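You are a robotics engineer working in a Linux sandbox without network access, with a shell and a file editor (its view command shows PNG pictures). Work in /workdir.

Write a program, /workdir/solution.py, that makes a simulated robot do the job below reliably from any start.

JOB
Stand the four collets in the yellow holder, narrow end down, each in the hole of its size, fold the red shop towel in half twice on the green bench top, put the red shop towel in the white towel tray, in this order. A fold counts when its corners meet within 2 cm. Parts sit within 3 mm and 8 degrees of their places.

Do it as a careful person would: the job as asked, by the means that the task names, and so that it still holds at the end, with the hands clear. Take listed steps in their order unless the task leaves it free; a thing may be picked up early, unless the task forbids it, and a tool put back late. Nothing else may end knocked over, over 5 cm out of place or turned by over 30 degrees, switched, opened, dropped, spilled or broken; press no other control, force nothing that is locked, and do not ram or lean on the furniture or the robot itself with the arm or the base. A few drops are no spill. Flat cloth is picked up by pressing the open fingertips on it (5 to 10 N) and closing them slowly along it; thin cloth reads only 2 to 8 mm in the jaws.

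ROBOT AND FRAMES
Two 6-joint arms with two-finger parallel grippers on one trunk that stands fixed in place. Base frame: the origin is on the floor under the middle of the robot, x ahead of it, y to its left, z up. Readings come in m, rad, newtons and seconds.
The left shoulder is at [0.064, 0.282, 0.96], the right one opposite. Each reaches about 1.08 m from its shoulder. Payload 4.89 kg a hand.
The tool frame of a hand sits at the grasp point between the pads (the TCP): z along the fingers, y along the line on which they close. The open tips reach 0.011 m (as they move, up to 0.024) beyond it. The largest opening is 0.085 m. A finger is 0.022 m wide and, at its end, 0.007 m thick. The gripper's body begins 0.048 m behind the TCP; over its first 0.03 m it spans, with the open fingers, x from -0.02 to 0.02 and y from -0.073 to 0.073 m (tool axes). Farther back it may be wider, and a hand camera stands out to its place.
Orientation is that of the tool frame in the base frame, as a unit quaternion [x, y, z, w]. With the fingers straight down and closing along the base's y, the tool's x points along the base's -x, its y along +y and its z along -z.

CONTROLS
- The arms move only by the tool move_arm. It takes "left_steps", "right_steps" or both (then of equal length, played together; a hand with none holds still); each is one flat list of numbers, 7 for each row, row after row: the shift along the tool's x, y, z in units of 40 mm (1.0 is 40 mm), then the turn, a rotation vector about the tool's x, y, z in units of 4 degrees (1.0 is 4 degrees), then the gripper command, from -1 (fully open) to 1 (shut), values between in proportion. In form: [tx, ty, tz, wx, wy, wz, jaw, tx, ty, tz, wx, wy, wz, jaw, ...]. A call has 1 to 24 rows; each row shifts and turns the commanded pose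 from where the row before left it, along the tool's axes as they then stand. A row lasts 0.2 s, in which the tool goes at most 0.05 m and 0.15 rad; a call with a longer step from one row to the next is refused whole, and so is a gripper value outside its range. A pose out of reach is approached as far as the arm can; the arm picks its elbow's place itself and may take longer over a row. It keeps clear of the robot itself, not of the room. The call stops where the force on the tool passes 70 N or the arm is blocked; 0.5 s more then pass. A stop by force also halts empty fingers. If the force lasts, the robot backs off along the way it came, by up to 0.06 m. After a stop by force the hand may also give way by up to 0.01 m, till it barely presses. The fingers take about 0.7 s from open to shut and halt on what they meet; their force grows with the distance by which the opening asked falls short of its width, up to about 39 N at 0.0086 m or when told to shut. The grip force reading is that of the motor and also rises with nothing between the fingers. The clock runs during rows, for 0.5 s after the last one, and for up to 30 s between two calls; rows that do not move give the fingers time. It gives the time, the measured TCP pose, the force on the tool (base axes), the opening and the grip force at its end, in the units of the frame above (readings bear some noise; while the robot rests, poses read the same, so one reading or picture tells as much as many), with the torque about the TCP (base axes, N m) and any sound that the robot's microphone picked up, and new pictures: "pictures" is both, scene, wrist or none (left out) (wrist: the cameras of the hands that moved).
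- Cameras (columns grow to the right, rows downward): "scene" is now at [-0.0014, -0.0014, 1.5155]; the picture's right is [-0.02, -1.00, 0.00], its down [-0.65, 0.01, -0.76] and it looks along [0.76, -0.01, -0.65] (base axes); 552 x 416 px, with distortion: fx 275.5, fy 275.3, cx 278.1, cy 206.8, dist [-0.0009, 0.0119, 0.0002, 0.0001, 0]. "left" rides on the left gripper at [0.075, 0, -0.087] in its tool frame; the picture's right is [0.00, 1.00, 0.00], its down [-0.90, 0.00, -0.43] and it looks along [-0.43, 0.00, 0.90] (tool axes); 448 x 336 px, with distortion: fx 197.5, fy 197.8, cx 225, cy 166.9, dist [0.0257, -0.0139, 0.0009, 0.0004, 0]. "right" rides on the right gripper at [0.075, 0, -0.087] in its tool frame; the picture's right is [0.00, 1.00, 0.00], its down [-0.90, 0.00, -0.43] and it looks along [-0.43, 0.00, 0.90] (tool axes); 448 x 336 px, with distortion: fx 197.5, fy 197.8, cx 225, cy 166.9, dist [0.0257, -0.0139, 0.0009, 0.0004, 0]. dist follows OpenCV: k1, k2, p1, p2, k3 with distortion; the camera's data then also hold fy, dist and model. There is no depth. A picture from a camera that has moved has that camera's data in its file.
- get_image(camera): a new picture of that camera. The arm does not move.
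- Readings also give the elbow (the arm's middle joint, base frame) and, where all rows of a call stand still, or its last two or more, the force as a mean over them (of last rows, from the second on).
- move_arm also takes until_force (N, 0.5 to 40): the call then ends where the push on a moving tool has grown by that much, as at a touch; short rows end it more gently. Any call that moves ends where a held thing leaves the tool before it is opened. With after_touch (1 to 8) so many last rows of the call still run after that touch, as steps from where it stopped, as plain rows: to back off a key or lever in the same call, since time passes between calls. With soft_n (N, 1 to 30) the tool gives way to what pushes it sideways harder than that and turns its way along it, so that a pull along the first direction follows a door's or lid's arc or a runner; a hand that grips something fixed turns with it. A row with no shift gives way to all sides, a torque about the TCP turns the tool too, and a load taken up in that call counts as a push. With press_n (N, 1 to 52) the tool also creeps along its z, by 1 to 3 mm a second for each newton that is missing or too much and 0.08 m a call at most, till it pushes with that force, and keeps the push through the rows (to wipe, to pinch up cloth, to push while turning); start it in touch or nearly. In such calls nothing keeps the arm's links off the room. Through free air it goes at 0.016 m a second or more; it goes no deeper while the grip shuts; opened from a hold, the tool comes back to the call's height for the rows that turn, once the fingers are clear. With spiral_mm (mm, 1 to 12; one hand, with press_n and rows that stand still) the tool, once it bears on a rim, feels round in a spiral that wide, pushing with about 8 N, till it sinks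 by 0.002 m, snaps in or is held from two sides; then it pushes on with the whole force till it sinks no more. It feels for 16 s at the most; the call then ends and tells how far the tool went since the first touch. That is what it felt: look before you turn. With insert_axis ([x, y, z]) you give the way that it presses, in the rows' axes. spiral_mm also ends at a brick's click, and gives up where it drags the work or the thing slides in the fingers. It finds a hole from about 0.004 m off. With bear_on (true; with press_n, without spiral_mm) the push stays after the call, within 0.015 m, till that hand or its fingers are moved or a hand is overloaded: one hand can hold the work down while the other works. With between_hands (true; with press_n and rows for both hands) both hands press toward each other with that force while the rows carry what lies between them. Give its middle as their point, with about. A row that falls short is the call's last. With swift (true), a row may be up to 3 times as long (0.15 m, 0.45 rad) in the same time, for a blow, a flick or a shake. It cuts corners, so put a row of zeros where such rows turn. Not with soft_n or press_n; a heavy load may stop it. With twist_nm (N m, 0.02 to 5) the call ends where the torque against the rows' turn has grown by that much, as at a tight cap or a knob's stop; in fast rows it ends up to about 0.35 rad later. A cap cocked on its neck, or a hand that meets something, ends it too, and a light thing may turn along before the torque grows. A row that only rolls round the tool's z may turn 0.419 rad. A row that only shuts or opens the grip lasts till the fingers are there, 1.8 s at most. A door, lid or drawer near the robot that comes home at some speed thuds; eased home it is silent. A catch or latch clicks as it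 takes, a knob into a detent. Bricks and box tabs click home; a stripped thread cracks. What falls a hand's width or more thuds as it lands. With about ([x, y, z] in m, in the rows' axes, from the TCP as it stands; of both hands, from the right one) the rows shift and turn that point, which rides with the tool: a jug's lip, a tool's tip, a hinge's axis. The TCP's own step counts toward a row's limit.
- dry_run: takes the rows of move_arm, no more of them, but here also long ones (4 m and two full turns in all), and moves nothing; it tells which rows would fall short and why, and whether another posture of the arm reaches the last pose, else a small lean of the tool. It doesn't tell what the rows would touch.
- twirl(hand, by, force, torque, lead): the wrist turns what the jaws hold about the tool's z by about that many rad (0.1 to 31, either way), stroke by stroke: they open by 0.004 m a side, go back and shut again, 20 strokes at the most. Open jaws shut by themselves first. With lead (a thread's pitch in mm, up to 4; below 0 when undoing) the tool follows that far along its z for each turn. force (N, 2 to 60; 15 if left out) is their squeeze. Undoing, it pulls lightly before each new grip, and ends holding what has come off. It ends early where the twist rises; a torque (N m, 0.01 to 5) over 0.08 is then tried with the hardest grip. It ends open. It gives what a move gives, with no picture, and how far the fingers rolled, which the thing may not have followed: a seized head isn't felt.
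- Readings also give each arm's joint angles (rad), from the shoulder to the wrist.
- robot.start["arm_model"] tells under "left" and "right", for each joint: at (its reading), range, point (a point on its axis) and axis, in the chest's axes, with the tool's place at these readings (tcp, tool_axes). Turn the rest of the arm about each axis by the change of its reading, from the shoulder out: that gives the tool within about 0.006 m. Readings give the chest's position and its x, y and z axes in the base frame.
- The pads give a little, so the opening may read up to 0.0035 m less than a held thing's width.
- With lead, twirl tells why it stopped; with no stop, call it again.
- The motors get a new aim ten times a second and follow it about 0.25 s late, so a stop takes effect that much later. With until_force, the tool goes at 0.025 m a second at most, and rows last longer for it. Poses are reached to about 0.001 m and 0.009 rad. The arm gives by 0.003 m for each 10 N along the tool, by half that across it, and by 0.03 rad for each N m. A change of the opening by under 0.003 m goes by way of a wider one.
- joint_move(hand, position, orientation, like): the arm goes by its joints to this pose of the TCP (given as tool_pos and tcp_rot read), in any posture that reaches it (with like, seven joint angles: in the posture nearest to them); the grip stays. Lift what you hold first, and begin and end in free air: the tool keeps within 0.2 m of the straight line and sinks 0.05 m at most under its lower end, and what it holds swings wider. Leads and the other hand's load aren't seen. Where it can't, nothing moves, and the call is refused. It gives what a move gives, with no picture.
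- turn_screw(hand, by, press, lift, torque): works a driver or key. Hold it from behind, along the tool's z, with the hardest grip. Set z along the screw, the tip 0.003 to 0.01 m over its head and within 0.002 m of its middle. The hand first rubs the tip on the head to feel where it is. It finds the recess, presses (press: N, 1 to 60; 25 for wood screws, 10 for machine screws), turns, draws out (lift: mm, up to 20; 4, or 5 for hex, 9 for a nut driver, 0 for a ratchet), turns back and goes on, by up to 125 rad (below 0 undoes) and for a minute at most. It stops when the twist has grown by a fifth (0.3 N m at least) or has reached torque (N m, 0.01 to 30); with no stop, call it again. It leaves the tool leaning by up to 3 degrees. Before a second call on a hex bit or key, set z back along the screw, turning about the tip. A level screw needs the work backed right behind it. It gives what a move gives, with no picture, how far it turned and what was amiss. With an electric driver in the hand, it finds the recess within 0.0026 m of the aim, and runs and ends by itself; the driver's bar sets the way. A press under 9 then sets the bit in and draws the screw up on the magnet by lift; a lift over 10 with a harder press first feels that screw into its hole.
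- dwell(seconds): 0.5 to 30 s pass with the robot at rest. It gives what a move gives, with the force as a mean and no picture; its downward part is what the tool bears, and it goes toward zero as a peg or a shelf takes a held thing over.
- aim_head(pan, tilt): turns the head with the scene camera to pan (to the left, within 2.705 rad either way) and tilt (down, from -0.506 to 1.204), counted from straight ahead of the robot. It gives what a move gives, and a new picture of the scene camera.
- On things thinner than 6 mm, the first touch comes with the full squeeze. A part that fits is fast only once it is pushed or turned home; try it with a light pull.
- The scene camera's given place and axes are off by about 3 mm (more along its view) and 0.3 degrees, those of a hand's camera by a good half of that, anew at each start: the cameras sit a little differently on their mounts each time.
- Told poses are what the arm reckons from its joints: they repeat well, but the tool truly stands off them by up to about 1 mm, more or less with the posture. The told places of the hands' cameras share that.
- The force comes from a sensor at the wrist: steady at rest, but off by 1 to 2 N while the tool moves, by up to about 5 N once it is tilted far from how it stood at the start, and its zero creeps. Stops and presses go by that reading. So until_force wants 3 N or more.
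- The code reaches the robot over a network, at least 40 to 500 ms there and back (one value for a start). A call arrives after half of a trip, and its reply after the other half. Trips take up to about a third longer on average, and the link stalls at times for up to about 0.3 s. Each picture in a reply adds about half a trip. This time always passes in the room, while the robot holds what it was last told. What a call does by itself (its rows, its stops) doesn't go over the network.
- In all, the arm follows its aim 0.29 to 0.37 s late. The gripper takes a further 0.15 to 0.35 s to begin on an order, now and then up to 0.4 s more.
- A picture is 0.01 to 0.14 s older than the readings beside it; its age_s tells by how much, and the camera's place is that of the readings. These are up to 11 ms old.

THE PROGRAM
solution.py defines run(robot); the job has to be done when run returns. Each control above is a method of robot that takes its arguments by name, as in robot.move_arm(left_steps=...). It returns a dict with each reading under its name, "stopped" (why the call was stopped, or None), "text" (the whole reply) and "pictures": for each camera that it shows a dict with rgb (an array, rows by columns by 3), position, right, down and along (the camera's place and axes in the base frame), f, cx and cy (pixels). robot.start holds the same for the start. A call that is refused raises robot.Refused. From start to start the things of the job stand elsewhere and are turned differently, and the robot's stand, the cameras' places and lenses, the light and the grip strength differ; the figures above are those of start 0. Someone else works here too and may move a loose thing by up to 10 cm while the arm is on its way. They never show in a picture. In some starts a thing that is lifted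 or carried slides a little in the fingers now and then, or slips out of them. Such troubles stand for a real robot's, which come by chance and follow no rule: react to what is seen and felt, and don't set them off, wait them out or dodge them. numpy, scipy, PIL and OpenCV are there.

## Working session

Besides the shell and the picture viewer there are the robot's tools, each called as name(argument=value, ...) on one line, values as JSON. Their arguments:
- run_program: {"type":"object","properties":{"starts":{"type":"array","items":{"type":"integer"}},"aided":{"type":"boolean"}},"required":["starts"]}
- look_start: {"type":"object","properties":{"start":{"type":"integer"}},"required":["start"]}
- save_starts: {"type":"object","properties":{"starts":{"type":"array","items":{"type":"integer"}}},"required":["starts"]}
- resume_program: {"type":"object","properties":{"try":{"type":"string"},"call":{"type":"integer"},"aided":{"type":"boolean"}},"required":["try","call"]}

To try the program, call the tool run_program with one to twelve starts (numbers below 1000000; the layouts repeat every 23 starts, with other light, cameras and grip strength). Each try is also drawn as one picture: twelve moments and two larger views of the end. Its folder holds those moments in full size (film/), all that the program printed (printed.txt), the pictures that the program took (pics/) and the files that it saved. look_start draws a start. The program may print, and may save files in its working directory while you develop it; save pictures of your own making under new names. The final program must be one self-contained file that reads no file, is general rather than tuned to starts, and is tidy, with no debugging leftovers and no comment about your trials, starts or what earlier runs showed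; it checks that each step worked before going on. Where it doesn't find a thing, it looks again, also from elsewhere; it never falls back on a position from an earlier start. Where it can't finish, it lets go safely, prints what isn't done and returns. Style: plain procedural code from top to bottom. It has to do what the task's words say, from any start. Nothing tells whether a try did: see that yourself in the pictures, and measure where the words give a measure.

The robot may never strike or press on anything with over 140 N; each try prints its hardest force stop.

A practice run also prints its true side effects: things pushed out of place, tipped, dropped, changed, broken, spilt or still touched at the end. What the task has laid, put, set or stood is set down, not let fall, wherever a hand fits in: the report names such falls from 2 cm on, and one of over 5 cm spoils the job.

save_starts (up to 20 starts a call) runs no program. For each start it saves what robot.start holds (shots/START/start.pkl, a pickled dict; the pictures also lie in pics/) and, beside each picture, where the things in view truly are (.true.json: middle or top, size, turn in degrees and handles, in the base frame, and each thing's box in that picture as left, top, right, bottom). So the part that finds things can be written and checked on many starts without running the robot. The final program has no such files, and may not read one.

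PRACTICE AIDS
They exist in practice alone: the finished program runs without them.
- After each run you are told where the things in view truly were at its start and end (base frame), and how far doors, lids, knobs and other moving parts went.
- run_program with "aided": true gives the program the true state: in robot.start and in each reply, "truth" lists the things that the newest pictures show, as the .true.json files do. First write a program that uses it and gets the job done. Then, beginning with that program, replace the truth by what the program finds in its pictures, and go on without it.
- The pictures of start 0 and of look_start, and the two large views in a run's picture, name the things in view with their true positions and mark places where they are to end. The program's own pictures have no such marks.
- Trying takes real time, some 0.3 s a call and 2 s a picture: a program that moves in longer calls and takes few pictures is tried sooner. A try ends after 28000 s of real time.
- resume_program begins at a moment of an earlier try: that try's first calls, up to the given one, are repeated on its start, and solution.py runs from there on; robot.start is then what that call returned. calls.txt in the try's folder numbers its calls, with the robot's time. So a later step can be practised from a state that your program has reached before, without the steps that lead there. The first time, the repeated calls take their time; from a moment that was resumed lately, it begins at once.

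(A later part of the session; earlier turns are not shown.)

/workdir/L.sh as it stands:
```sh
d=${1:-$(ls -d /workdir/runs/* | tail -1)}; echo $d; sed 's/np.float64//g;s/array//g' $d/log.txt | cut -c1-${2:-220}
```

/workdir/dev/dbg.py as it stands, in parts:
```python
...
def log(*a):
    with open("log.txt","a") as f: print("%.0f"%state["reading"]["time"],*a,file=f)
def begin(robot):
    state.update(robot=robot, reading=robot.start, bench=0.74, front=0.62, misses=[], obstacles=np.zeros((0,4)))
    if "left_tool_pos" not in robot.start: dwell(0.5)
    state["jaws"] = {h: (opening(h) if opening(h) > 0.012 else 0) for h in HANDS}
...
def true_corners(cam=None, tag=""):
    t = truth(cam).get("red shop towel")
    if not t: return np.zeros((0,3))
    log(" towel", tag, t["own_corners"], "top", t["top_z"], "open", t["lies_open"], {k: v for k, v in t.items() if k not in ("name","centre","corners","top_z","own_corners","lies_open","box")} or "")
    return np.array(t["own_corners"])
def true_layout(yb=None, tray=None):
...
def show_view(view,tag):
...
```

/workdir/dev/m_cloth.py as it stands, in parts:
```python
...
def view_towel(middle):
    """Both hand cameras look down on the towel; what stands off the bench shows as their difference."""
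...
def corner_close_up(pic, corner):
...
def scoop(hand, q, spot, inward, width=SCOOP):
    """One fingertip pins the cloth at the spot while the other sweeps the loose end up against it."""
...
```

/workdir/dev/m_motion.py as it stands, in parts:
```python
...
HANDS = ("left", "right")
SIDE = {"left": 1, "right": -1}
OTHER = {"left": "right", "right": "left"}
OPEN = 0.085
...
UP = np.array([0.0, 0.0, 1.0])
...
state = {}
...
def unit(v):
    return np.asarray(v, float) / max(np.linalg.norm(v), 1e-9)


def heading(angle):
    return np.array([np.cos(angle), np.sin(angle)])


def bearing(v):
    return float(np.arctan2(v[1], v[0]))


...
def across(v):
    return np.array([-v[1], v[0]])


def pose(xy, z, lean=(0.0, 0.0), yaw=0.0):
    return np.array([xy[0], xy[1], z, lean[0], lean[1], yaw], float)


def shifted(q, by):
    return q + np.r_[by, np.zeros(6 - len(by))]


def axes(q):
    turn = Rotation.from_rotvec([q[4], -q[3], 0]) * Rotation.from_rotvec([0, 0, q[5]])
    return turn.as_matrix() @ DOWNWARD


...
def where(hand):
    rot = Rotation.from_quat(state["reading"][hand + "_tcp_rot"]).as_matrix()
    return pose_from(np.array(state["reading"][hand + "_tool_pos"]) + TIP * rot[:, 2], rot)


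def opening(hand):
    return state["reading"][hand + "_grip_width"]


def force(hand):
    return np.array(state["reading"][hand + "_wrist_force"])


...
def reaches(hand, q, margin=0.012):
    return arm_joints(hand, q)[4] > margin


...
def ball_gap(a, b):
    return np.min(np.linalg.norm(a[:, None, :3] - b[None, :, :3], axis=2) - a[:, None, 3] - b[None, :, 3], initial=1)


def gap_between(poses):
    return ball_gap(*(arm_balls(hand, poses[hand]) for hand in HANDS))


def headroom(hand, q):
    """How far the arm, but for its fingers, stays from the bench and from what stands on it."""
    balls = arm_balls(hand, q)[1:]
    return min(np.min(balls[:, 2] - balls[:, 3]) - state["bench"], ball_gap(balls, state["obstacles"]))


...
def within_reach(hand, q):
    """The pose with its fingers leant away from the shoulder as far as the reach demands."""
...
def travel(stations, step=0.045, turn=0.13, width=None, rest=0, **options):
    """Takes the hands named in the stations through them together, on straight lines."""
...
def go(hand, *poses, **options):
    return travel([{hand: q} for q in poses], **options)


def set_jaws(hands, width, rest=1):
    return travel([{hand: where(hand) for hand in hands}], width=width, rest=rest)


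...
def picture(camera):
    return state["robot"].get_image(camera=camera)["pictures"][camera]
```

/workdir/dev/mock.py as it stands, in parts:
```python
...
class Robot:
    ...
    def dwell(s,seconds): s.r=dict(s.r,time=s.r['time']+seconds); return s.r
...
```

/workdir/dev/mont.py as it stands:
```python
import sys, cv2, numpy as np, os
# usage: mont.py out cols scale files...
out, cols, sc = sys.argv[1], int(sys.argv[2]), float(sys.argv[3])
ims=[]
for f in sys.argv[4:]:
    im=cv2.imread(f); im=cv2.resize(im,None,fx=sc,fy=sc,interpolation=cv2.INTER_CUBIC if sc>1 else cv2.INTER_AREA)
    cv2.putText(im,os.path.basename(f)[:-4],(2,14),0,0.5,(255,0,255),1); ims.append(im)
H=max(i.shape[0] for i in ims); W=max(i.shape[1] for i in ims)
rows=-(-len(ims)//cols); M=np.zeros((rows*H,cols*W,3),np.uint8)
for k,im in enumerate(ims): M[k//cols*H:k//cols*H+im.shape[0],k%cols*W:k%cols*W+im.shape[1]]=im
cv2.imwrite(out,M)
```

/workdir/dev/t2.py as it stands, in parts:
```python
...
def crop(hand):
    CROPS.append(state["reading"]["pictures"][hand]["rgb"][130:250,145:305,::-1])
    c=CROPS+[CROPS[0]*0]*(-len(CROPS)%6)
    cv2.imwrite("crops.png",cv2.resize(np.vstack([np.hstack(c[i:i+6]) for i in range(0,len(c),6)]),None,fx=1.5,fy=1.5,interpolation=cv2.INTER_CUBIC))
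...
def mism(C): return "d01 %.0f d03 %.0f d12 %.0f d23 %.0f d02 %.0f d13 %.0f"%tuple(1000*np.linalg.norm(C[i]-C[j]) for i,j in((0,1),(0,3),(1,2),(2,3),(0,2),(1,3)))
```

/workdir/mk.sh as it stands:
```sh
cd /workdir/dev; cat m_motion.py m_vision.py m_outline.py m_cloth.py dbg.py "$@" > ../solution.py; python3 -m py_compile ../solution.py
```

View /workdir/v/a.png

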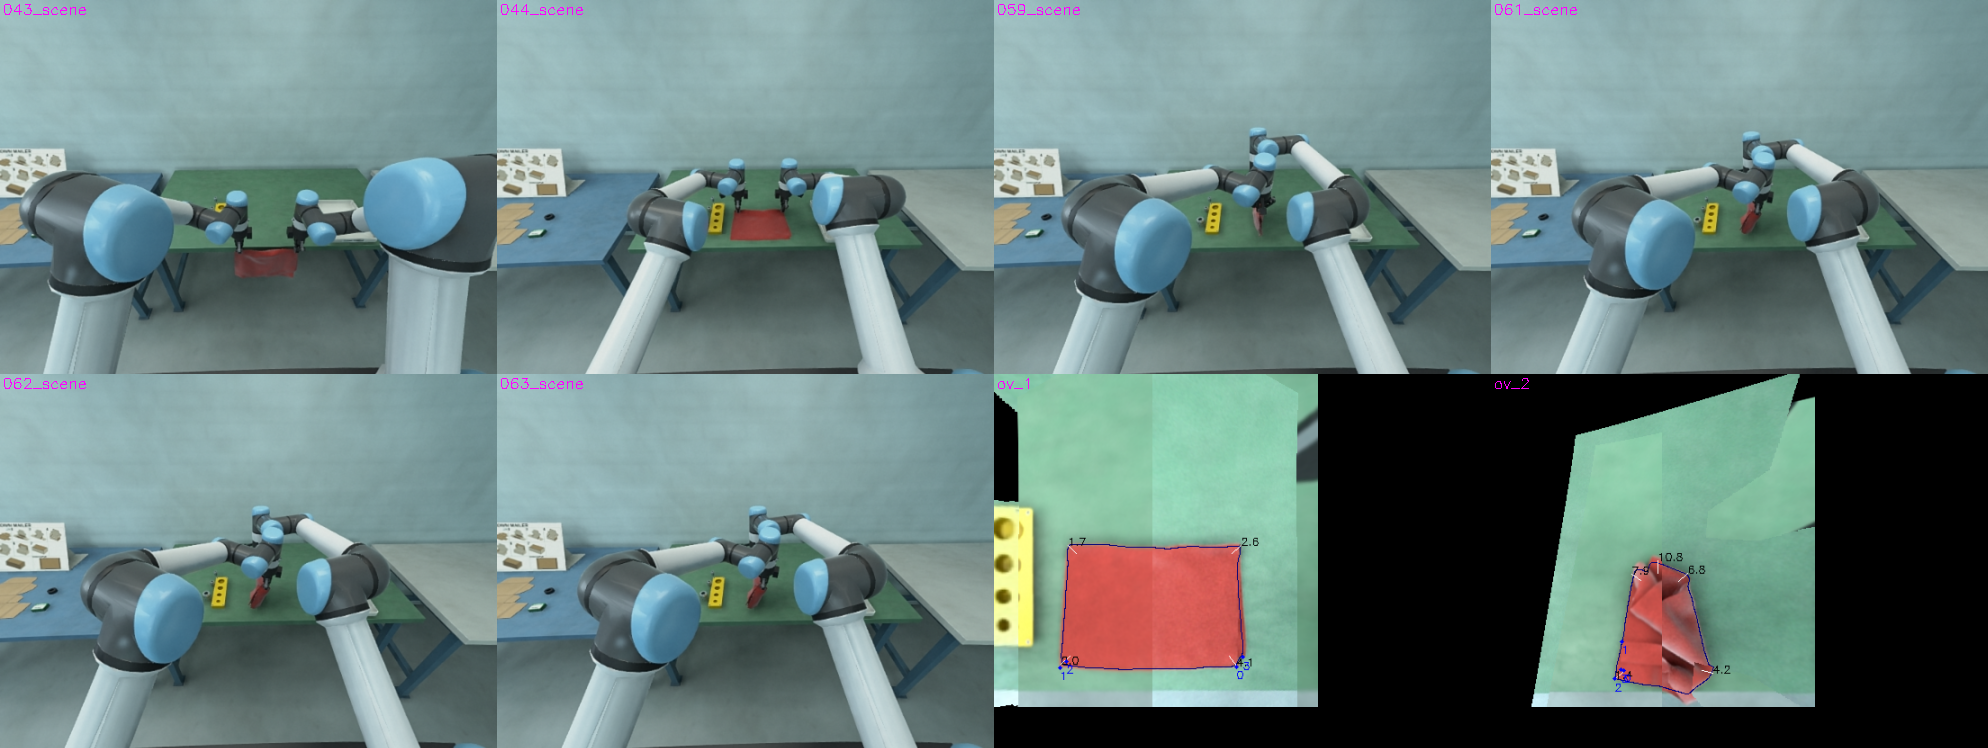

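```bash
cd /workdir; cat >> dev/dbg.py <<'EOF'
_play=play
def play(tracks, widths, **o):
    r=_play(tracks, widths, **o)
    off={h:np.linalg.norm((where(h)-t[-1])[:3]) for h,t in tracks.items()}
    if (r and "until_force" not in o) or (not r and max(off.values())>0.006 and "press_n" not in o): log("  !!",r,off,[where(h) for h in HANDS],"gap %.3f"%gap_between({h:where(h) for h in HANDS}),state["reading"]["text"][:200].replace("\n"," "))
    return r
EOF
cat > dev/t3.py <<'EOF'
SHORT,LONG=0.293,0.402
OVERHANG=0.027; DEPTH=0.022; INSET=0.014
def touch_down(poses,width):
    travel([{h:shifted(q,0.07*UP) for h,q in poses.items()},{h:shifted(q,0.018*UP) for h,q in poses.items()}],width=width)
    for h,q in poses.items(): go(h,shifted(q,-0.01*UP),step=0.0025,until_force=3)
def slide_hem(l,r,tl,tr,back=0.05):
    half=np.linalg.norm(l-r)/2-0.035
    def at(t):
        a=(1-t)*bearing(l-r)+t*bearing(tl-tr); m=(1-t)*(l+r)/2+t*(tl+tr)/2
        return {h:within_reach(h,pose(m+SIDE[h]*half*heading(a)-back*across(heading(a)),state["bench"],yaw=a-np.pi/2)) for h in HANDS}
    touch_down(at(0),0.025)
    z={h:where(h)[2]-state["bench"] for h in HANDS}
    travel([{h:shifted(q,z[h]*UP) for h,q in at(t).items()} for t in [0,0,0,*np.linspace(0.2,1,5)]],step=0.012,press_n=5)
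    log("slid",[(where(h),force(h)) for h in HANDS])
    travel([{h:shifted(where(h),0.04*UP) for h in HANDS}],step=0.02)
def near_tips(guess):
    out={}
    for h in HANDS:
        c=corner_close_up(picture(h),{"tip":guess[h],"inward":unit([1,-SIDE[h]])}); out[h]=guess[h] if c is None else c["tip"]
        log(" tip",h,guess[h],c and (c["tip"],round(c["doubt"],1)))
    true_corners("left"); return out
def grip_overhang(spots,lean=1.05,turn=0):
    poses={h:pose(p,state["bench"]+0.003,lean*heading(turn),-SIDE[h]*np.pi/2+turn) for h,p in spots.items()}
    travel([{h:shifted(q,[-0.05,0,0.07]) for h,q in poses.items()},{h:shifted(q,-0.045*axes(q)[:,2]) for h,q in poses.items()}],width=0.06)
    travel([poses],step=0.015,pictures="wrist"); [crop(h) for h in poses]
    ws=list(np.linspace(0.05,0,6))+[0]*3
    play({h:[q]*len(ws) for h,q in poses.items()},{h:ws for h in poses},pictures="wrist"); [crop(h) for h in poses]
    log("gripped",[(where(h),opening(h),force(h)) for h in poses]); true_corners()
def fold_back(span):
    front,lane,B=state["front"],state["lane"],state["bench"]
    H=lambda x,h,lean=0:{k:within_reach(k,pose((x,lane+SIDE[k]*span/2),B+h,(lean,0),-SIDE[k]*np.pi/2)) for k in HANDS}
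    travel([H(front-0.02,0.1,0.8),H(front-0.06,0.38,0.2),H(front-0.09,0.33),H(front-0.07,0.04)],step=0.035); true_corners("scene","hang")
    travel([H(front+0.2,0.03),H(front+0.36,0.1)],step=0.025); true_corners("scene","drawn")
    xf=front+0.22
    arc=lambda a,lean=0:H(xf+0.17*np.cos(a),0.17*np.sin(a),lean)
    travel([arc(a) for a in np.radians([55,75,95,115])],step=0.02,rest=1)
    C=true_corners("left"); low=C[np.argsort(C[:,2])[:2],:2]; low=low[np.argsort(-low[:,1])]
    tips=near_tips(dict(zip(HANDS,low)))
    e=unit(tips["left"]-tips["right"]); n=-across(e); m=(tips["left"]+tips["right"])/2
    T=lambda d,h,lean:{k:pose(m+SIDE[k]*span/2*e+d*n,B+h,lean*n,bearing(n)-SIDE[k]*np.pi/2) for k in HANDS}
    travel([T(0.2+0.175*np.cos(a),0.17*np.sin(a),l) for a,l in zip(np.radians([135,155,170]),(0.4,0.75,0.85))],step=0.015)
    travel([T(DEPTH,0.011,0.85)],step=0.01,rest=1,pictures="wrist"); [crop(h) for h in HANDS]; log(mism(true_corners()),[force(h) for h in HANDS])
    set_jaws(HANDS,0.012)
    travel([{h:shifted(where(h),-0.04*axes(where(h))[:,2]) for h in HANDS}],step=0.01,pictures="wrist"); [crop(h) for h in HANDS]
EOF
cat > dev/e12.py <<'EOF'
def run(robot):
    begin(robot); true_layout(-0.15,(0.771,-0.506,-90)); lane=state["lane"]; front=0.62
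    C=true_corners("left")[:,:2]
    tg={h:np.array([front-OVERHANG,lane+SIDE[h]*SHORT/2]) for h in HANDS}
    slide_hem(C[1],C[0],tg["left"],tg["right"])
    travel([{h:pose(tg[h]+[0.04,0],0.84,yaw=-SIDE[h]*np.pi/2) for h in HANDS}],width=OPEN,rest=1)
    tips=near_tips(tg)
    grip_overhang({h:tips[h]+[DEPTH,-SIDE[h]*INSET] for h in HANDS})
    fold_back(SHORT-2*INSET-0.004)
    view=view_towel((0.72,lane)); show_view(view,1); C=true_corners(); log(mism(C))
EOF
sh mk.sh t2.py t3.py e12.py; python3 dev/mock.py 17 10
```

```text
call 1 {'gap': (np.float64(-0.066), {'left': array([ 0.849, -0.235,  0.758,  0.414, -0.281, -2.154]), 'right': array([ 0.814, -0.212,  0.758,  0.   ,  0.   , -2.154])})}
call 2 {'gap': (np.float64(-0.065), {'left': array([ 0.849, -0.235,  0.73 ,  0.414, -0.281, -2.154]), 'right': array([ 0.814, -0.212,  0.758,  0.   ,  0.   , -2.154])})}
call 3 {'gap': (np.float64(-0.066), {'left': array([ 0.849, -0.235,  0.73 ,  0.414, -0.281, -2.154]), 'right': array([ 0.814, -0.212,  0.73 ,  0.   ,  0.   , -2.154])})}
call 4 {'gap': (np.float64(-0.074), {'left': array([ 0.771, -0.173,  0.73 ,  0.075, -0.05 , -1.12 ]), 'right': array([ 0.734, -0.191,  0.73 ,  0.   ,  0.   , -1.12 ])})}
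call 5 {'gap': (np.float64(-0.067), {'left': array([ 0.643, -0.069,  0.73 ,  0.   , -0.   , -0.   ]), 'right': array([ 0.643, -0.111,  0.73 ,  0.   ,  0.   , -0.   ])})}
call 6 {'gap': (np.float64(-0.067), {'left': array([ 0.643, -0.069,  0.77 ,  0.   , -0.   , -0.   ]), 'right': array([ 0.643, -0.111,  0.77 ,  0.   ,  0.   , -0.   ])})}
call 7 {'gap': (np.float64(-0.012), {'left': array([ 0.64 , -0.03 ,  0.792,  0.   , -0.   , -0.483]), 'right': array([ 0.64 , -0.15 ,  0.792,  0.   ,  0.   ,  0.483])})}
call 8 {'leftroom': (np.float64(-0.004), array([ 0.58,  0.04,  0.77,  1.05, -0.  , -1.57])), 'rightroom': (np.float64(-0.004), array([ 0.58, -0.22,  0.77,  1.05,  0.  ,  1.57]))}
call 9 {'leftroom': (np.float64(-0.027), array([ 0.62,  0.04,  0.74,  1.05,  0.  , -1.57])), 'rightroom': (np.float64(-0.027), array([ 0.62, -0.22,  0.74,  1.05, -0.  ,  1.57]))}
call 10 {'leftroom': (np.float64(-0.027), array([ 0.62,  0.04,  0.74,  1.05, -0.  , -1.57])), 'rightroom': (np.float64(-0.027), array([ 0.62, -0.22,  0.74,  1.05,  0.  ,  1.57]))}
call 14 {'leftreach': (np.float64(-0.06), array([ 0.94, -0.1 ,  0.87,  0.08, -0.26, -2.43]))}
call 15 {'leftreach': (np.float64(-0.042), array([ 1.  , -0.12,  0.77,  0.26, -0.81, -2.82]))}
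call 16 {'leftreach': (np.float64(-0.04), array([ 1.  , -0.11,  0.75,  0.26, -0.81, -2.82])), 'leftroom': (np.float64(-0.001), array([ 1.  , -0.11,  0.75,  0.26, -0.81, -2.82])), 'rightroom': (np.float64(-0.001), array([ 0.75, -0.19,  0.75,  0.26, -0.81,  0.32]))}
call 17 {'leftreach': (np.float64(-0.04), array([ 1.  , -0.11,  0.75,  0.26, -0.81, -2.82])), 'leftroom': (np.float64(-0.001), array([ 1.  , -0.11,  0.75,  0.26, -0.81, -2.82])), 'rightroom': (np.float64(-0.001), array([ 0.75, -0.19,  0.75,  0.26, -0.81,  0.32]))}
call 18 {'leftreach': (np.float64(-0.017), array([ 0.99, -0.08,  0.78,  0.26, -0.81, -2.82]))}
call 19 {'leftreach': (np.float64(-0.003), array([ 0.98, -0.08,  0.79,  0.25, -0.77, -2.76]))}
calls 19 time 59.1
0 gap -0.3
```

resume_program(try="runs/020_start17", call=20, aided=true)

```text
start 17: the program ran to its end; ended at 119 s after 27 calls; force stops 0; side effects: none; picture: runs/023_start17/film.png
truly, at the start (base frame, m): large collet middle [0.753, 0.214, 0.763], turned 171.0 degrees; medium collet middle [0.768, 0.426, 0.76], turned 85.0 degrees; small collet middle [0.858, 0.199, 0.757], turned 27.0 degrees; tiny collet middle [0.953, 0.193, 0.756], turned -96.0 degrees; red shop towel middle [0.836, -0.11, 0.758], its own corners [[0.812, -0.151, 0.741], [0.906, -0.213, 0.776], [0.931, -0.112, 0.741], [0.747, 0.008, 0.741]], 30% lying open; green bench top top [0.97, -0.15, 0.74], turned -90.0 degrees; white towel tray top [0.771, -0.506, 0.744], turned -90.0 degrees
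truly, at the end (base frame, m): large collet middle [0.753, 0.214, 0.763], turned 171.0 degrees; medium collet middle [0.768, 0.426, 0.76], turned 85.0 degrees; small collet middle [0.858, 0.199, 0.757], turned 27.0 degrees; tiny collet middle [0.953, 0.193, 0.756], turned -96.0 degrees; red shop towel middle [0.722, -0.095, 0.742], its own corners [[0.618, -0.24, 0.741], [0.614, 0.051, 0.741], [0.646, 0.056, 0.743], [0.635, -0.237, 0.741]], 53% lying open; green bench top top [0.97, -0.15, 0.74], turned -90.0 degrees; white towel tray top [0.771, -0.506, 0.744], turned -90.0 degrees; white towel tray middle [0.771, -0.506, 0.755], turned -90.0 degrees
```

```bash
cd /workdir; sh L.sh; d=$(ls -d runs/* | tail -1); python3 dev/mont.py v/b.png 4 0.8 $(ls -v $d/pics/*scene.png | tail -2) $d/ov_*.png; python3 dev/mont.py v/a.png 1 1 v/b.png $d/crops.png
```

```text
/workdir/runs/023_start17
56 gap -0.389 0.12000000000000002 lane -0.08999999999999997
56  towel  [[0.787, -0.32, 0.741], [0.599, -0.098, 0.74], [0.936, 0.123, 0.741], [1.094, -0.092, 0.753]] top 0.755 open 0.94 
72 slid [(([ 0.643,  0.02 ,  0.741,  0.002, -0.002,  0.   ]), ([-0.7, -1.7,  5.9])), (([ 0.644, -0.2  ,  0.741,  0.008, -0.008,  0.004]), ([ 1.1, -0.9,  3.5]))]
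77  tip left [0.593 0.057] (([0.594, 0.058]), (0.8))
77  tip right [ 0.593 -0.236] (([ 0.602, -0.239]), (1.8))
77  towel  [[0.601, -0.236, 0.727], [0.592, 0.055, 0.732], [0.974, 0.057, 0.741], [0.992, -0.223, 0.753]] top 0.766 open 0.94 
88   !! None {'left': (0.0035782286449951594), 'right': (0.012457069614833777)} [([ 0.613,  0.043,  0.745,  1.052, -0.001, -1.572]), ([ 0.613, -0.225,  0.737,  1.015, -0.001,  1.571])] gap 0.158 time: 88.2 left_tool_pos:
88 gripped [(([ 0.613,  0.043,  0.745,  1.052, -0.001, -1.572]), 0.0016, ([-8. , -1.4,  6.1])), (([ 0.613, -0.225,  0.737,  1.015, -0.001,  1.571]), 0.0076, ([-33.8,  -1. , -11.8]))]
88  towel  [[0.594, -0.238, 0.746], [0.592, 0.053, 0.757], [0.974, 0.054, 0.741], [0.987, -0.226, 0.753]] top 0.76 open 0.95 
94   !! None {'left': (0.003499079207279138), 'right': (0.010189365295425587)} [([ 0.553,  0.041,  0.778,  0.004,  0.001, -1.574]), ([ 0.56 , -0.221,  0.783,  0.038,  0.002,  1.579])] gap 0.153 time: 94.0 left_tool_pos: 
94  towel hang [[0.559, -0.234, 0.808], [0.553, 0.051, 0.803], [0.562, 0.031, 0.388], [0.576, -0.243, 0.409]] top 0.81 open 0.08 
99  towel drawn [[0.976, -0.234, 0.865], [0.971, 0.052, 0.861], [0.645, 0.054, 0.746], [0.644, -0.239, 0.741]] top 0.867 open 0.83 
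103  towel  [[0.768, -0.233, 0.918], [0.768, 0.05, 0.918], [0.645, 0.054, 0.746], [0.644, -0.239, 0.741]] top 0.92 open 0.5 
103  tip left [0.645 0.054] (([0.644, 0.054]), (0.9))
103  tip right [ 0.644 -0.239] (([ 0.645, -0.243]), (1.6))
103  towel  [[0.768, -0.233, 0.918], [0.768, 0.051, 0.918], [0.645, 0.054, 0.746], [0.644, -0.239, 0.741]] top 0.919 open 0.5 
112  towel  [[0.647, -0.237, 0.768], [0.647, 0.045, 0.77], [0.645, 0.054, 0.745], [0.636, -0.237, 0.741]] top 0.782 open 0.47 
112 d01 282 d03 29 d12 27 d23 291 d02 292 d13 284 [([-1.3, -1.9,  2.4]), ([-0.4,  1. , -0.1])]
119  towel 1 [[0.618, -0.24, 0.741], [0.614, 0.051, 0.741], [0.646, 0.056, 0.743], [0.635, -0.237, 0.741]] top 0.757 open 0.53 
119  view 1 area 0.0623 [([0.833, 0.05], 2.1, 1.6), ([0.82, -0.25], 2.4, 3.0)]
119  towel  [[0.618, -0.24, 0.741], [0.614, 0.051, 0.741], [0.646, 0.056, 0.743], [0.635, -0.237, 0.741]] top 0.757 open 0.53 
119 d01 291 d03 17 d12 32 d23 293 d02 297 d13 289
```

View /workdir/v/a.png

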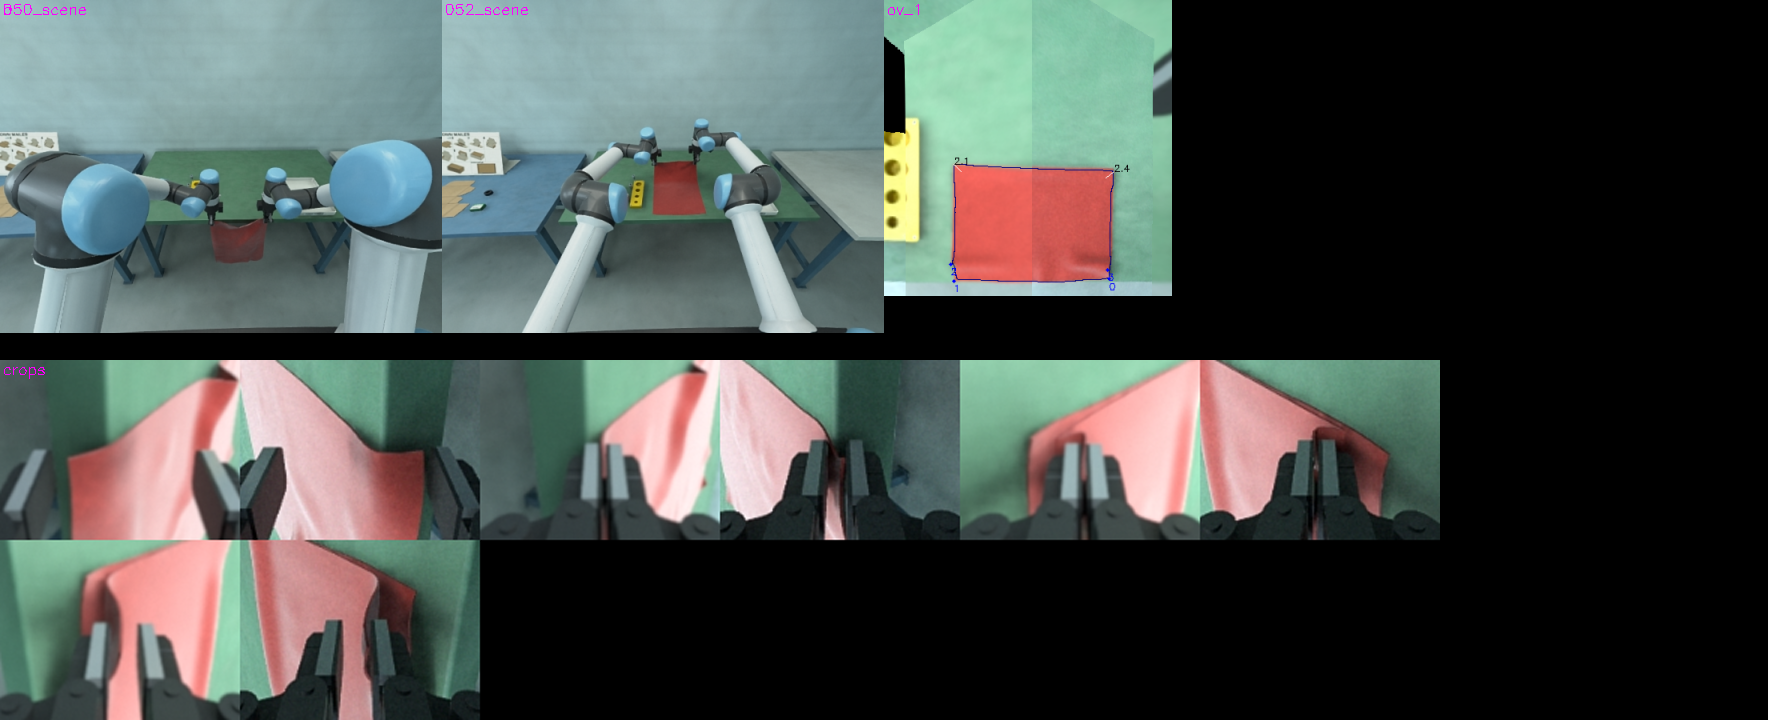

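```bash
cd /workdir; awk '$2>70 && $2<80' runs/023_start17/calls.txt | tr '\n' ';'; python3 - <<'EOF'
s=open('/workdir/dev/t3.py').read()
s=s.replace('poses={h:pose(p,state["bench"]+0.003','poses={h:pose((state["front"]-0.008,p[1]),state["bench"]+0.003')
a=s.index('    travel([T(0.2+0.175')
s=s[:a]+'''    travel([T(0.2+0.175*np.cos(a),0.17*np.sin(a),l) for a,l in zip(np.radians([135,155,170]),(0.2,0.2,0.1))],step=0.015)
    travel([T(DEPTH,0.006,0)],step=0.01,rest=1,pictures="wrist"); [crop(h) for h in HANDS]; log(mism(true_corners()),[force(h) for h in HANDS])
    release(HANDS,-n)
def release(hands,way,w=0.045):
    ws=list(np.linspace(0,w,6)[1:])+[w]*3
    play({h:[shifted(where(h),way*v/2) for v in [0]+ws[:-1]] for h in hands},{h:ws for h in hands},pictures="wrist"); [crop(h) for h in hands]; log(mism(true_corners()))
    travel([{h:shifted(where(h),0.05*UP) for h in hands}],step=0.02); log(mism(true_corners("left")))
def best_lean(hand,xy,z,yaw,way,mate):
    for lean in np.arange(0.7,-0.7,-0.1):
        q=pose(xy,z+0.011*abs(np.sin(lean)),lean*way,yaw)
        if reaches(hand,shifted(q,0.03*UP)) and headroom(hand,q)>0.012 and gap_between({hand:q,OTHER[hand]:mate})>0.03: return q
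    log("no lean"); return pose(xy,z,0*way,yaw)
def second_fold(view,C):
    front,lane,B=state["front"],state["lane"],state["bench"]
    far="right" if lane<0 else "left"; near=OTHER[far]; s=-SIDE[near]   # the side that is turned over
    ends={k:C[np.argsort(k*C[:,1])[2:],:2].mean(0) for k in (1,-1)}
    tg={s:np.array([front-OVERHANG-0.002,ends[s][1]]),-s:np.array([front+0.045,ends[-s][1]+s*0.009])}
    slide_hem(ends[1],ends[-1],tg[1],tg[-1],0.045)
    view=view_towel((0.72,lane)); show_view(view,2); C=true_corners(); log(mism(C))
    ends={k:C[np.argsort(k*C[:,1])[2:],:2].mean(0) for k in (1,-1)}
    e=unit(ends[-s]-ends[s]); n=across(e)*np.sign(across(e)[0])
    rim=view["rim"]; top=rim[np.argmax(rim@(n-e))]; log("fold end",top)
    q0=pose((front-0.008,(ends[s]+0.025*n+INSET*e)[1]),B+0.003,(1.05,0),-s*np.pi/2)
    q1=pose(ends[-s]+DEPTH*n-INSET*e,B+0.01,(0,0),bearing(n)+s*np.pi/2)
    yaw=bearing(n)-SIDE[far]*np.pi/2
    spot=top-0.022*n+0.016*e; mid=(q0[:2]+q1[:2])/2; spot1=spot+2*e*((mid-spot)@e)
    p0=best_lean(far,spot,B,yaw,e,q0); p1=best_lean(far,spot1,B+0.015,yaw,-e,q1); log(q0,q1,p0,p1)
    travel([{far:shifted(p0,0.06*UP),near:shifted(q0,[-0.06,0,0.08])}])
    log("scoop",scoop(far,p0,spot,-n,0.04),opening(far)); true_corners(far)
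    go(near,shifted(q0,-0.045*axes(q0)[:,2]),width=0.06); go(near,q0,step=0.015,pictures="wrist"); crop(near)
    ws=list(np.linspace(0.05,0,6))+[0]*3
    play({near:[q0]*len(ws)},{near:ws},pictures="wrist"); crop(near); log("grip",opening(near),force(near),mism(true_corners()))
    p0=where(far)
    def at(a):
        t=(1-np.cos(a))/2; out={}
        for h,(u,v) in {near:(q0,q1),far:(p0,p1)}.items():
            q=u+(v-u)*t; q[3:]=(u+(v-u)*a/np.pi)[3:]; q[2]+=0.115*np.sin(a); out[h]=q
        out[near][3:5]=q0[3:5]*min(1,(np.pi-a)/1.2)
        return out
    travel([at(a) for a in np.linspace(0,np.pi/2,5)[1:]],step=0.015,pictures="scene"); true_corners()
    travel([at(a) for a in np.linspace(np.pi/2,np.pi,7)[1:]],step=0.012,rest=1,pictures="both"); [crop(h) for h in HANDS]; log(mism(true_corners()))
    release([far],n); release([near],-n)
'''
open('/workdir/dev/t3.py','w').write(s)
s=open('/workdir/dev/m_motion.py').read()
s=s.replace('''    return min(np.min(balls[:, 2] - balls[:, 3]) - state["bench"], ball_gap(balls, state["obstacles"]))''','''    off = np.hypot(np.maximum(state["front"] - balls[:, 0], 0), np.maximum(balls[:, 2] - state["bench"], 0))
    return min(np.min(off - balls[:, 3]), ball_gap(balls, state["obstacles"]))''')
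open('/workdir/dev/m_motion.py','w').write(s)
EOF
cat > dev/e12.py <<'EOF'
def run(robot):
    begin(robot); true_layout(-0.15,(0.771,-0.506,-90)); lane=state["lane"]; front=0.62
    tg={h:np.array([front-OVERHANG,lane+SIDE[h]*SHORT/2]) for h in HANDS}
    tips=near_tips(tg)
    grip_overhang({h:tips[h]+[DEPTH,-SIDE[h]*INSET] for h in HANDS})
    fold_back(SHORT-2*INSET-0.002)
    view=view_towel((0.72,lane)); show_view(view,1); C=true_corners(); log(mism(C))
    second_fold(view,C)
    view=view_towel((0.72,lane)); show_view(view,3); C=true_corners(); log(mism(C))
EOF
sh mk.sh t2.py t3.py e12.py
```

```text
25 71.7 s move_arm;26 73.2 s move_arm;27 77.0 s move_arm;28 77.4 s get_image;29 78.0 s get_image;30 78.6 s get_image;
```

resume_program(try="runs/023_start17", call=27, aided=true)

```text
start 17: the program ran to its end; ended at 194 s after 45 calls; force stops 0; side effects: none; picture: runs/024_start17/film.png
truly, at the start (base frame, m): large collet middle [0.753, 0.214, 0.763], turned 171.0 degrees; medium collet middle [0.768, 0.426, 0.76], turned 85.0 degrees; small collet middle [0.858, 0.199, 0.757], turned 27.0 degrees; tiny collet middle [0.953, 0.193, 0.756], turned -96.0 degrees; red shop towel middle [0.836, -0.11, 0.758], its own corners [[0.812, -0.151, 0.741], [0.906, -0.213, 0.776], [0.931, -0.112, 0.741], [0.747, 0.008, 0.741]], 30% lying open; green bench top top [0.97, -0.15, 0.74], turned -90.0 degrees; white towel tray top [0.771, -0.506, 0.744], turned -90.0 degrees
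truly, at the end (base frame, m): large collet middle [0.753, 0.214, 0.763], turned 171.0 degrees; medium collet middle [0.768, 0.426, 0.76], turned 85.0 degrees; small collet middle [0.858, 0.199, 0.757], turned 27.0 degrees; tiny collet middle [0.953, 0.193, 0.756], turned -96.0 degrees; red shop towel middle [0.714, 0.022, 0.75], its own corners [[0.646, -0.006, 0.763], [0.63, 0.095, 0.741], [0.646, 0.091, 0.741], [0.649, 0.027, 0.758]], 20% lying open; green bench top top [0.97, -0.15, 0.74], turned -90.0 degrees; white towel tray top [0.771, -0.506, 0.744], turned -90.0 degrees; white towel tray middle [0.771, -0.506, 0.755], turned -90.0 degrees
```

```bash
cd /workdir; sh L.sh; d=$(ls -d runs/* | tail -1); python3 dev/mont.py v/b.png 5 0.7 $(ls -v $d/pics/*scene.png | tail -2) $d/ov_*.png; python3 dev/mont.py v/a.png 1 1 $d/crops.png v/b.png
```

```text
/workdir/runs/024_start17
77 gap -0.389 0.12000000000000002 lane -0.08999999999999997
77  tip left [0.593 0.057] (([0.594, 0.058]), (0.8))
77  tip right [ 0.593 -0.236] (([ 0.602, -0.239]), (1.8))
77  towel  [[0.601, -0.236, 0.727], [0.592, 0.055, 0.732], [0.974, 0.057, 0.741], [0.992, -0.223, 0.753]] top 0.766 open 0.94 
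89 gripped [(([ 0.612,  0.043,  0.743,  1.051, -0.006, -1.579]), 0.01, ([-1.1, -2.2,  3. ])), (([ 0.607, -0.224,  0.743,  1.035,  0.01 ,  1.579]), 0.0032, ([-14.3,   1.7,   0. ]))]
89  towel  [[0.601, -0.219, 0.747], [0.6, 0.053, 0.745], [0.974, 0.055, 0.741], [0.989, -0.225, 0.753]] top 0.763 open 0.93 
95  towel hang [[0.553, -0.215, 0.787], [0.55, 0.051, 0.803], [0.56, 0.048, 0.385], [0.566, -0.227, 0.395]] top 0.803 open 0.07 
100  towel drawn [[0.98, -0.218, 0.846], [0.972, 0.054, 0.861], [0.641, 0.058, 0.746], [0.638, -0.234, 0.741]] top 0.861 open 0.84 
104  towel  [[0.768, -0.217, 0.902], [0.768, 0.051, 0.917], [0.641, 0.058, 0.746], [0.638, -0.234, 0.741]] top 0.917 open 0.5 
104  tip left [0.641 0.058] (([0.64 , 0.058]), (1.4))
104  tip right [ 0.638 -0.234] (([ 0.639, -0.238]), (1.6))
104  towel  [[0.767, -0.217, 0.902], [0.768, 0.051, 0.917], [0.641, 0.058, 0.746], [0.638, -0.234, 0.741]] top 0.917 open 0.5 
111  towel  [[0.661, -0.216, 0.758], [0.662, 0.051, 0.772], [0.64, 0.058, 0.744], [0.639, -0.239, 0.741]] top 0.772 open 0.49 
111 d01 267 d03 36 d12 36 d23 297 d02 275 d13 293 [([ 1.2, -0.5,  6.1]), ([0.3, 2. , 9.7])]
115  towel  [[0.638, -0.227, 0.749], [0.626, 0.051, 0.741], [0.64, 0.058, 0.742], [0.638, -0.236, 0.741]] top 0.758 open 0.5 
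115 d01 278 d03 12 d12 16 d23 294 d02 285 d13 287
117  towel  [[0.641, -0.23, 0.752], [0.626, 0.051, 0.741], [0.64, 0.058, 0.742], [0.638, -0.236, 0.741]] top 0.759 open 0.5 
117 d01 282 d03 13 d12 16 d23 294 d02 288 d13 287
120  towel 1 [[0.641, -0.23, 0.752], [0.626, 0.051, 0.741], [0.64, 0.058, 0.742], [0.638, -0.236, 0.741]] top 0.759 open 0.5 
120  view 1 area 0.0602 [([0.833, 0.054], 2.9, 4.3), ([0.631, 0.048], 3.2, 3.0), ([0.642, -0.241], 1.8, 1.4), ([0.839, -0.243], 1.6, 2.6)]
120  towel  [[0.641, -0.23, 0.752], [0.626, 0.051, 0.741], [0.64, 0.058, 0.742], [0.638, -0.236, 0.741]] top 0.759 open 0.5 
120 d01 282 d03 13 d12 16 d23 294 d02 288 d13 287
133 slid [(([ 0.7  ,  0.001,  0.742, -0.001,  0.006, -0.255]), ([-1.2,  1.3,  5.9])), (([ 0.645, -0.21 ,  0.742,  0.004,  0.001, -0.257]), ([0.8, 1.2, 5.1]))]
139  towel 2 [[0.59, -0.232, 0.751], [0.656, 0.045, 0.741], [0.672, 0.048, 0.742], [0.598, -0.235, 0.727]] top 0.758 open 0.51 
139  view 2 area 0.0603 [([0.856, -0.008], 2.3, 2.6), ([0.662, 0.042], 3.7, 3.6), ([0.782, -0.297], 1.7, 1.4)]
139  towel  [[0.59, -0.232, 0.751], [0.656, 0.045, 0.741], [0.672, 0.048, 0.742], [0.598, -0.235, 0.727]] top 0.758 open 0.51 
139 d01 285 d03 25 d12 16 d23 293 d02 292 d13 286
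139 fold end [ 0.782 -0.294]
139 no lean
139 [ 0.612 -0.226  0.743  1.05   0.     1.571] [ 0.682  0.028  0.75   0.     0.    -1.816] [ 0.765 -0.273  0.744  0.097  0.388  1.326] [ 0.833 -0.001  0.755 -0.    -0.     1.326]
156 scoop True 0.0024
156  towel  [[0.593, -0.238, 0.751], [0.655, 0.043, 0.741], [0.67, 0.046, 0.742], [0.6, -0.237, 0.728]] top 0.758 open 0.49 
168  towel  [[0.591, -0.24, 0.758], [0.653, 0.042, 0.741], [0.668, 0.045, 0.742], [0.611, -0.235, 0.744]] top 0.758 open 0.49 
168 grip 0.0036 [-1.7 -1.6  5.4] d01 289 d03 25 d12 15 d23 286 d02 296 d13 280
173  towel  [[0.618, -0.098, 0.86], [0.652, 0.045, 0.741], [0.668, 0.047, 0.742], [0.643, -0.098, 0.854]] top 0.887 open 0.27 
179  towel  [[0.686, 0.043, 0.779], [0.647, 0.063, 0.741], [0.663, 0.062, 0.744], [0.686, 0.032, 0.754]] top 0.783 open 0.17 
179 d01 58 d03 27 d12 16 d23 39 d02 46 d13 51
182  towel  [[0.686, 0.043, 0.779], [0.646, 0.064, 0.741], [0.662, 0.063, 0.742], [0.685, 0.033, 0.754]] top 0.783 open 0.16 
182 d01 59 d03 27 d12 16 d23 40 d02 48 d13 51
184  towel  [[0.686, 0.043, 0.779], [0.646, 0.064, 0.741], [0.662, 0.063, 0.742], [0.685, 0.033, 0.754]] top 0.783 open 0.16 
184 d01 59 d03 27 d12 16 d23 40 d02 48 d13 51
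188  towel  [[0.644, 0.028, 0.761], [0.634, 0.082, 0.741], [0.65, 0.08, 0.741], [0.677, 0.038, 0.765]] top 0.787 open 0.19 
188 d01 58 d03 35 d12 16 d23 55 d02 56 d13 66
190  towel  [[0.644, 0.01, 0.788], [0.63, 0.095, 0.741], [0.646, 0.091, 0.741], [0.66, 0.032, 0.78]] top 0.809 open 0.2 
190 d01 98 d03 28 d12 16 d23 72 d02 94 d13 80
193  towel 3 [[0.646, -0.006, 0.763], [0.63, 0.095, 0.741], [0.646, 0.091, 0.741], [0.649, 0.027, 0.758]] top 0.783 open 0.2 
193  view 3 area 0.0227 [([0.786, -0.074], 1.0, 1.1), ([0.828, 0.032], 3.9, 7.3)]
193  towel  [[0.646, -0.006, 0.763], [0.63, 0.095, 0.741], [0.646, 0.091, 0.741], [0.649, 0.027, 0.758]] top 0.783 open 0.2 
193 d01 105 d03 34 d12 16 d23 66 d02 99 d13 73
```

View /workdir/v/a.png

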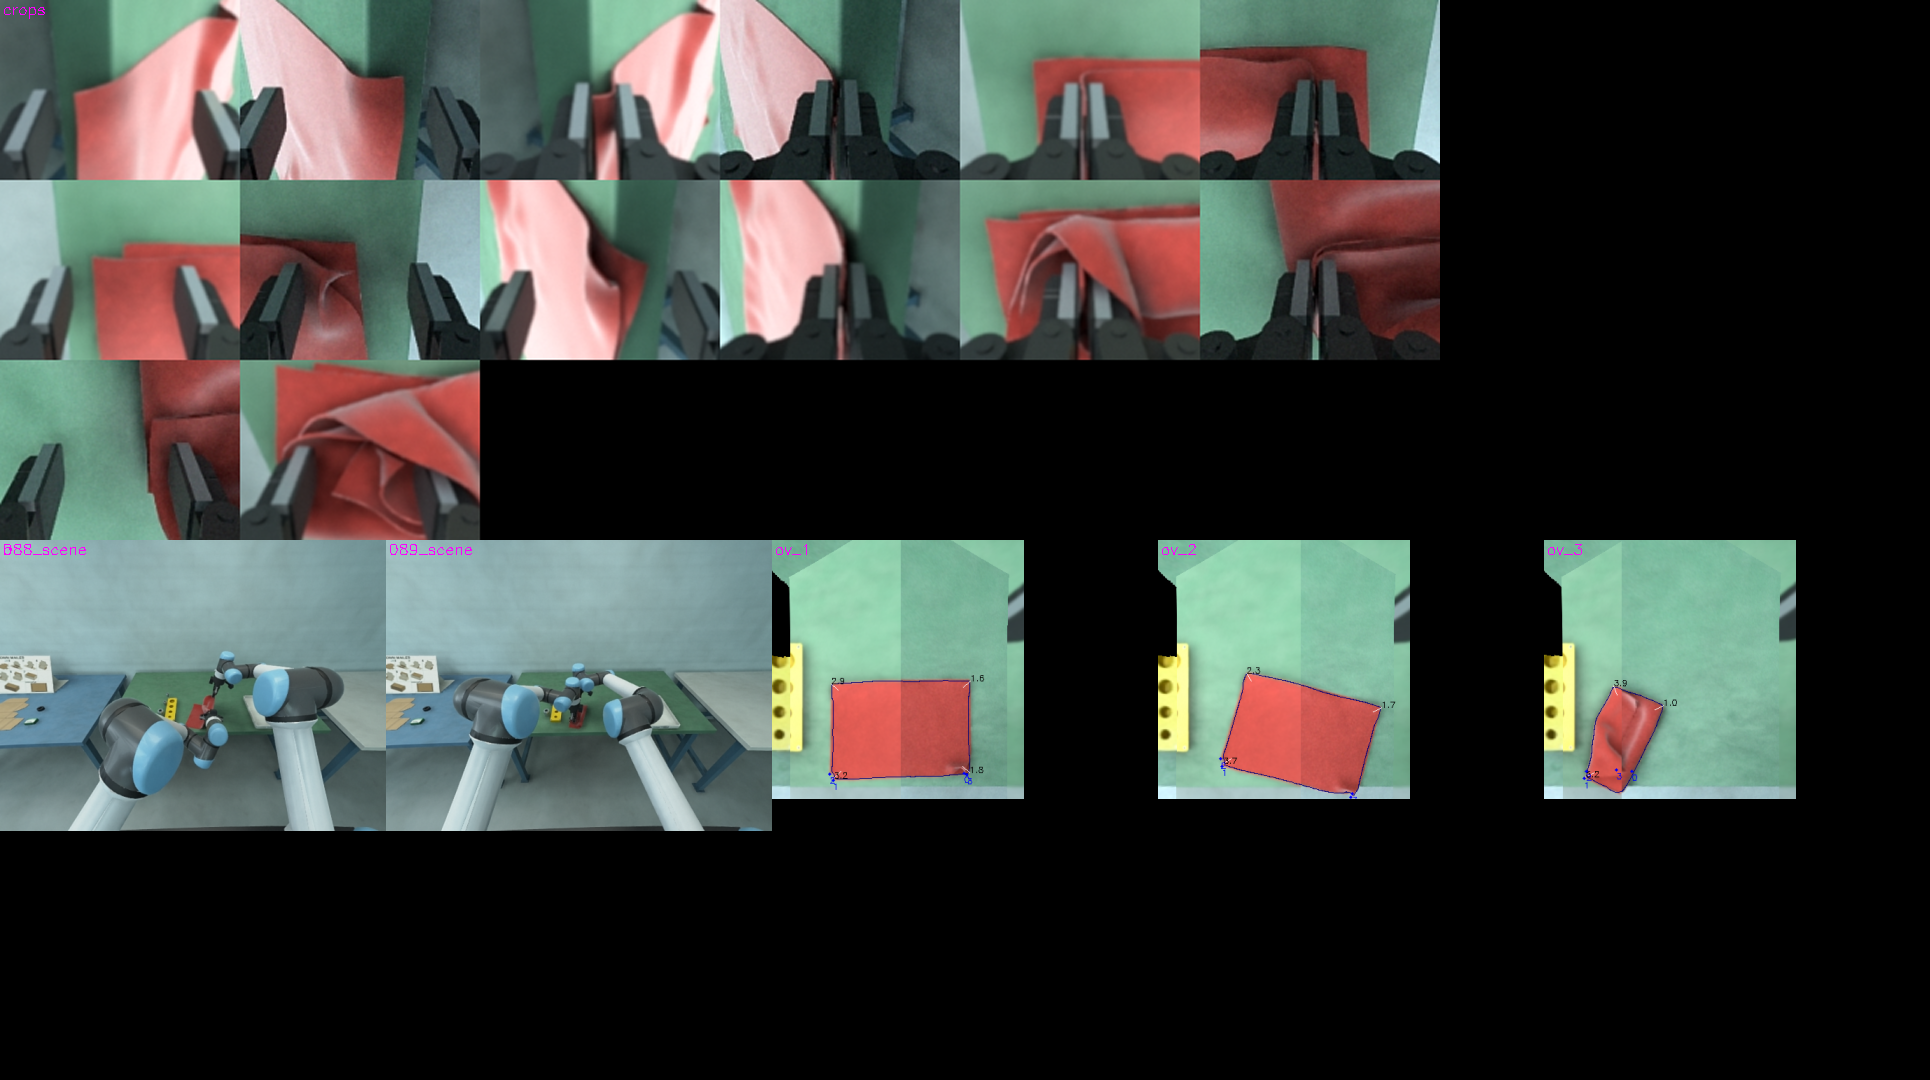

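```bash
cd /workdir; python3 - <<'EOF'
s=open('/workdir/dev/t3.py').read()
a=s.index('def grip_overhang'); b=s.index('def fold_back')
s=s[:a]+'''def shut(hands):
    set_jaws(hands,0.0)
    for _ in range(4):
        if all(state["reading"][h+"_grip_force"]>12 for h in hands): break
        log("  wait",[(opening(h),state["reading"][h+"_grip_force"]) for h in hands]); dwell(0.6)
def grip_overhang(poses):
    S=lambda x,z=0:{h:shifted(q,[x,0,z]) for h,q in poses.items()}
    travel([S(-0.06,0.06),S(-0.05,-0.006)],width=0.06)
    travel([S(-0.001,-0.006)],step=0.015,pictures="wrist"); [crop(h) for h in poses]
    for w,x,z in ((0.03,-0.003,0),(0.018,-0.007,0),(0.007,-0.011,0)):
        travel([S(x,z)],width=w,step=0.003,rest=1); log("  w",w,[opening(h) for h in poses]); true_corners()
    travel([S(0)],step=0.004,pictures="wrist"); [crop(h) for h in poses]
    shut(poses)
    log("gripped",[(where(h)[:3],opening(h),force(h)) for h in poses]); true_corners()
def edge_pose(y,yaw): return pose((state["front"]-0.007,y),state["bench"]+0.002,(np.pi/2,0),yaw)
'''+s[b:]
s=s.replace('q0=pose((front-0.008,(ends[s]+0.025*n+INSET*e)[1]),B+0.003,(1.05,0),-s*np.pi/2)','q0=edge_pose((ends[s]+0.015*n+INSET*e)[1],s*np.pi/2)')
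s=s.replace('bearing(n)+s*np.pi/2)','bearing(n)-s*np.pi/2)')
a=s.index('    go(near,shifted(q0,-0.045'); b=s.index('    p0=where(far)')
s=s[:a]+'    grip_overhang({near:q0})\n'+s[b:]
s=s.replace('ws=list(np.linspace(0,w,6)[1:])+[w]*3','ws=list(np.linspace(0,w,8)[1:])+[w]*3').replace('for v in [0]+ws[:-1]]','for v in [0,0]+ws[:-2]]').replace("DEPTH=0.022","DEPTH=0.026")
s=s.replace('H(front-0.02,0.1,0.8)','H(front-0.03,0.1,1.1)')
open('/workdir/dev/t3.py','w').write(s)
s=open('/workdir/dev/e12.py').read()
s=s.replace('grip_overhang({h:tips[h]+[DEPTH,-SIDE[h]*INSET] for h in HANDS})','grip_overhang({h:edge_pose(tips[h][1]-SIDE[h]*INSET,-SIDE[h]*np.pi/2) for h in HANDS})').replace('SHORT-2*INSET-0.002','where("left")[1]-where("right")[1]')
open('/workdir/dev/e12.py','w').write(s)
EOF
sh mk.sh t2.py t3.py e12.py; cat > dev/stack.py <<'EOF'
import sys, cv2, numpy as np
ims=[cv2.imread(f) for f in sys.argv[1:]]; W=max(i.shape[1] for i in ims)
cv2.imwrite('/workdir/v/a.png',np.vstack([np.pad(i,((0,0),(0,W-i.shape[1]),(0,0))) for i in ims]))
EOF
```

```text
(no output)
```

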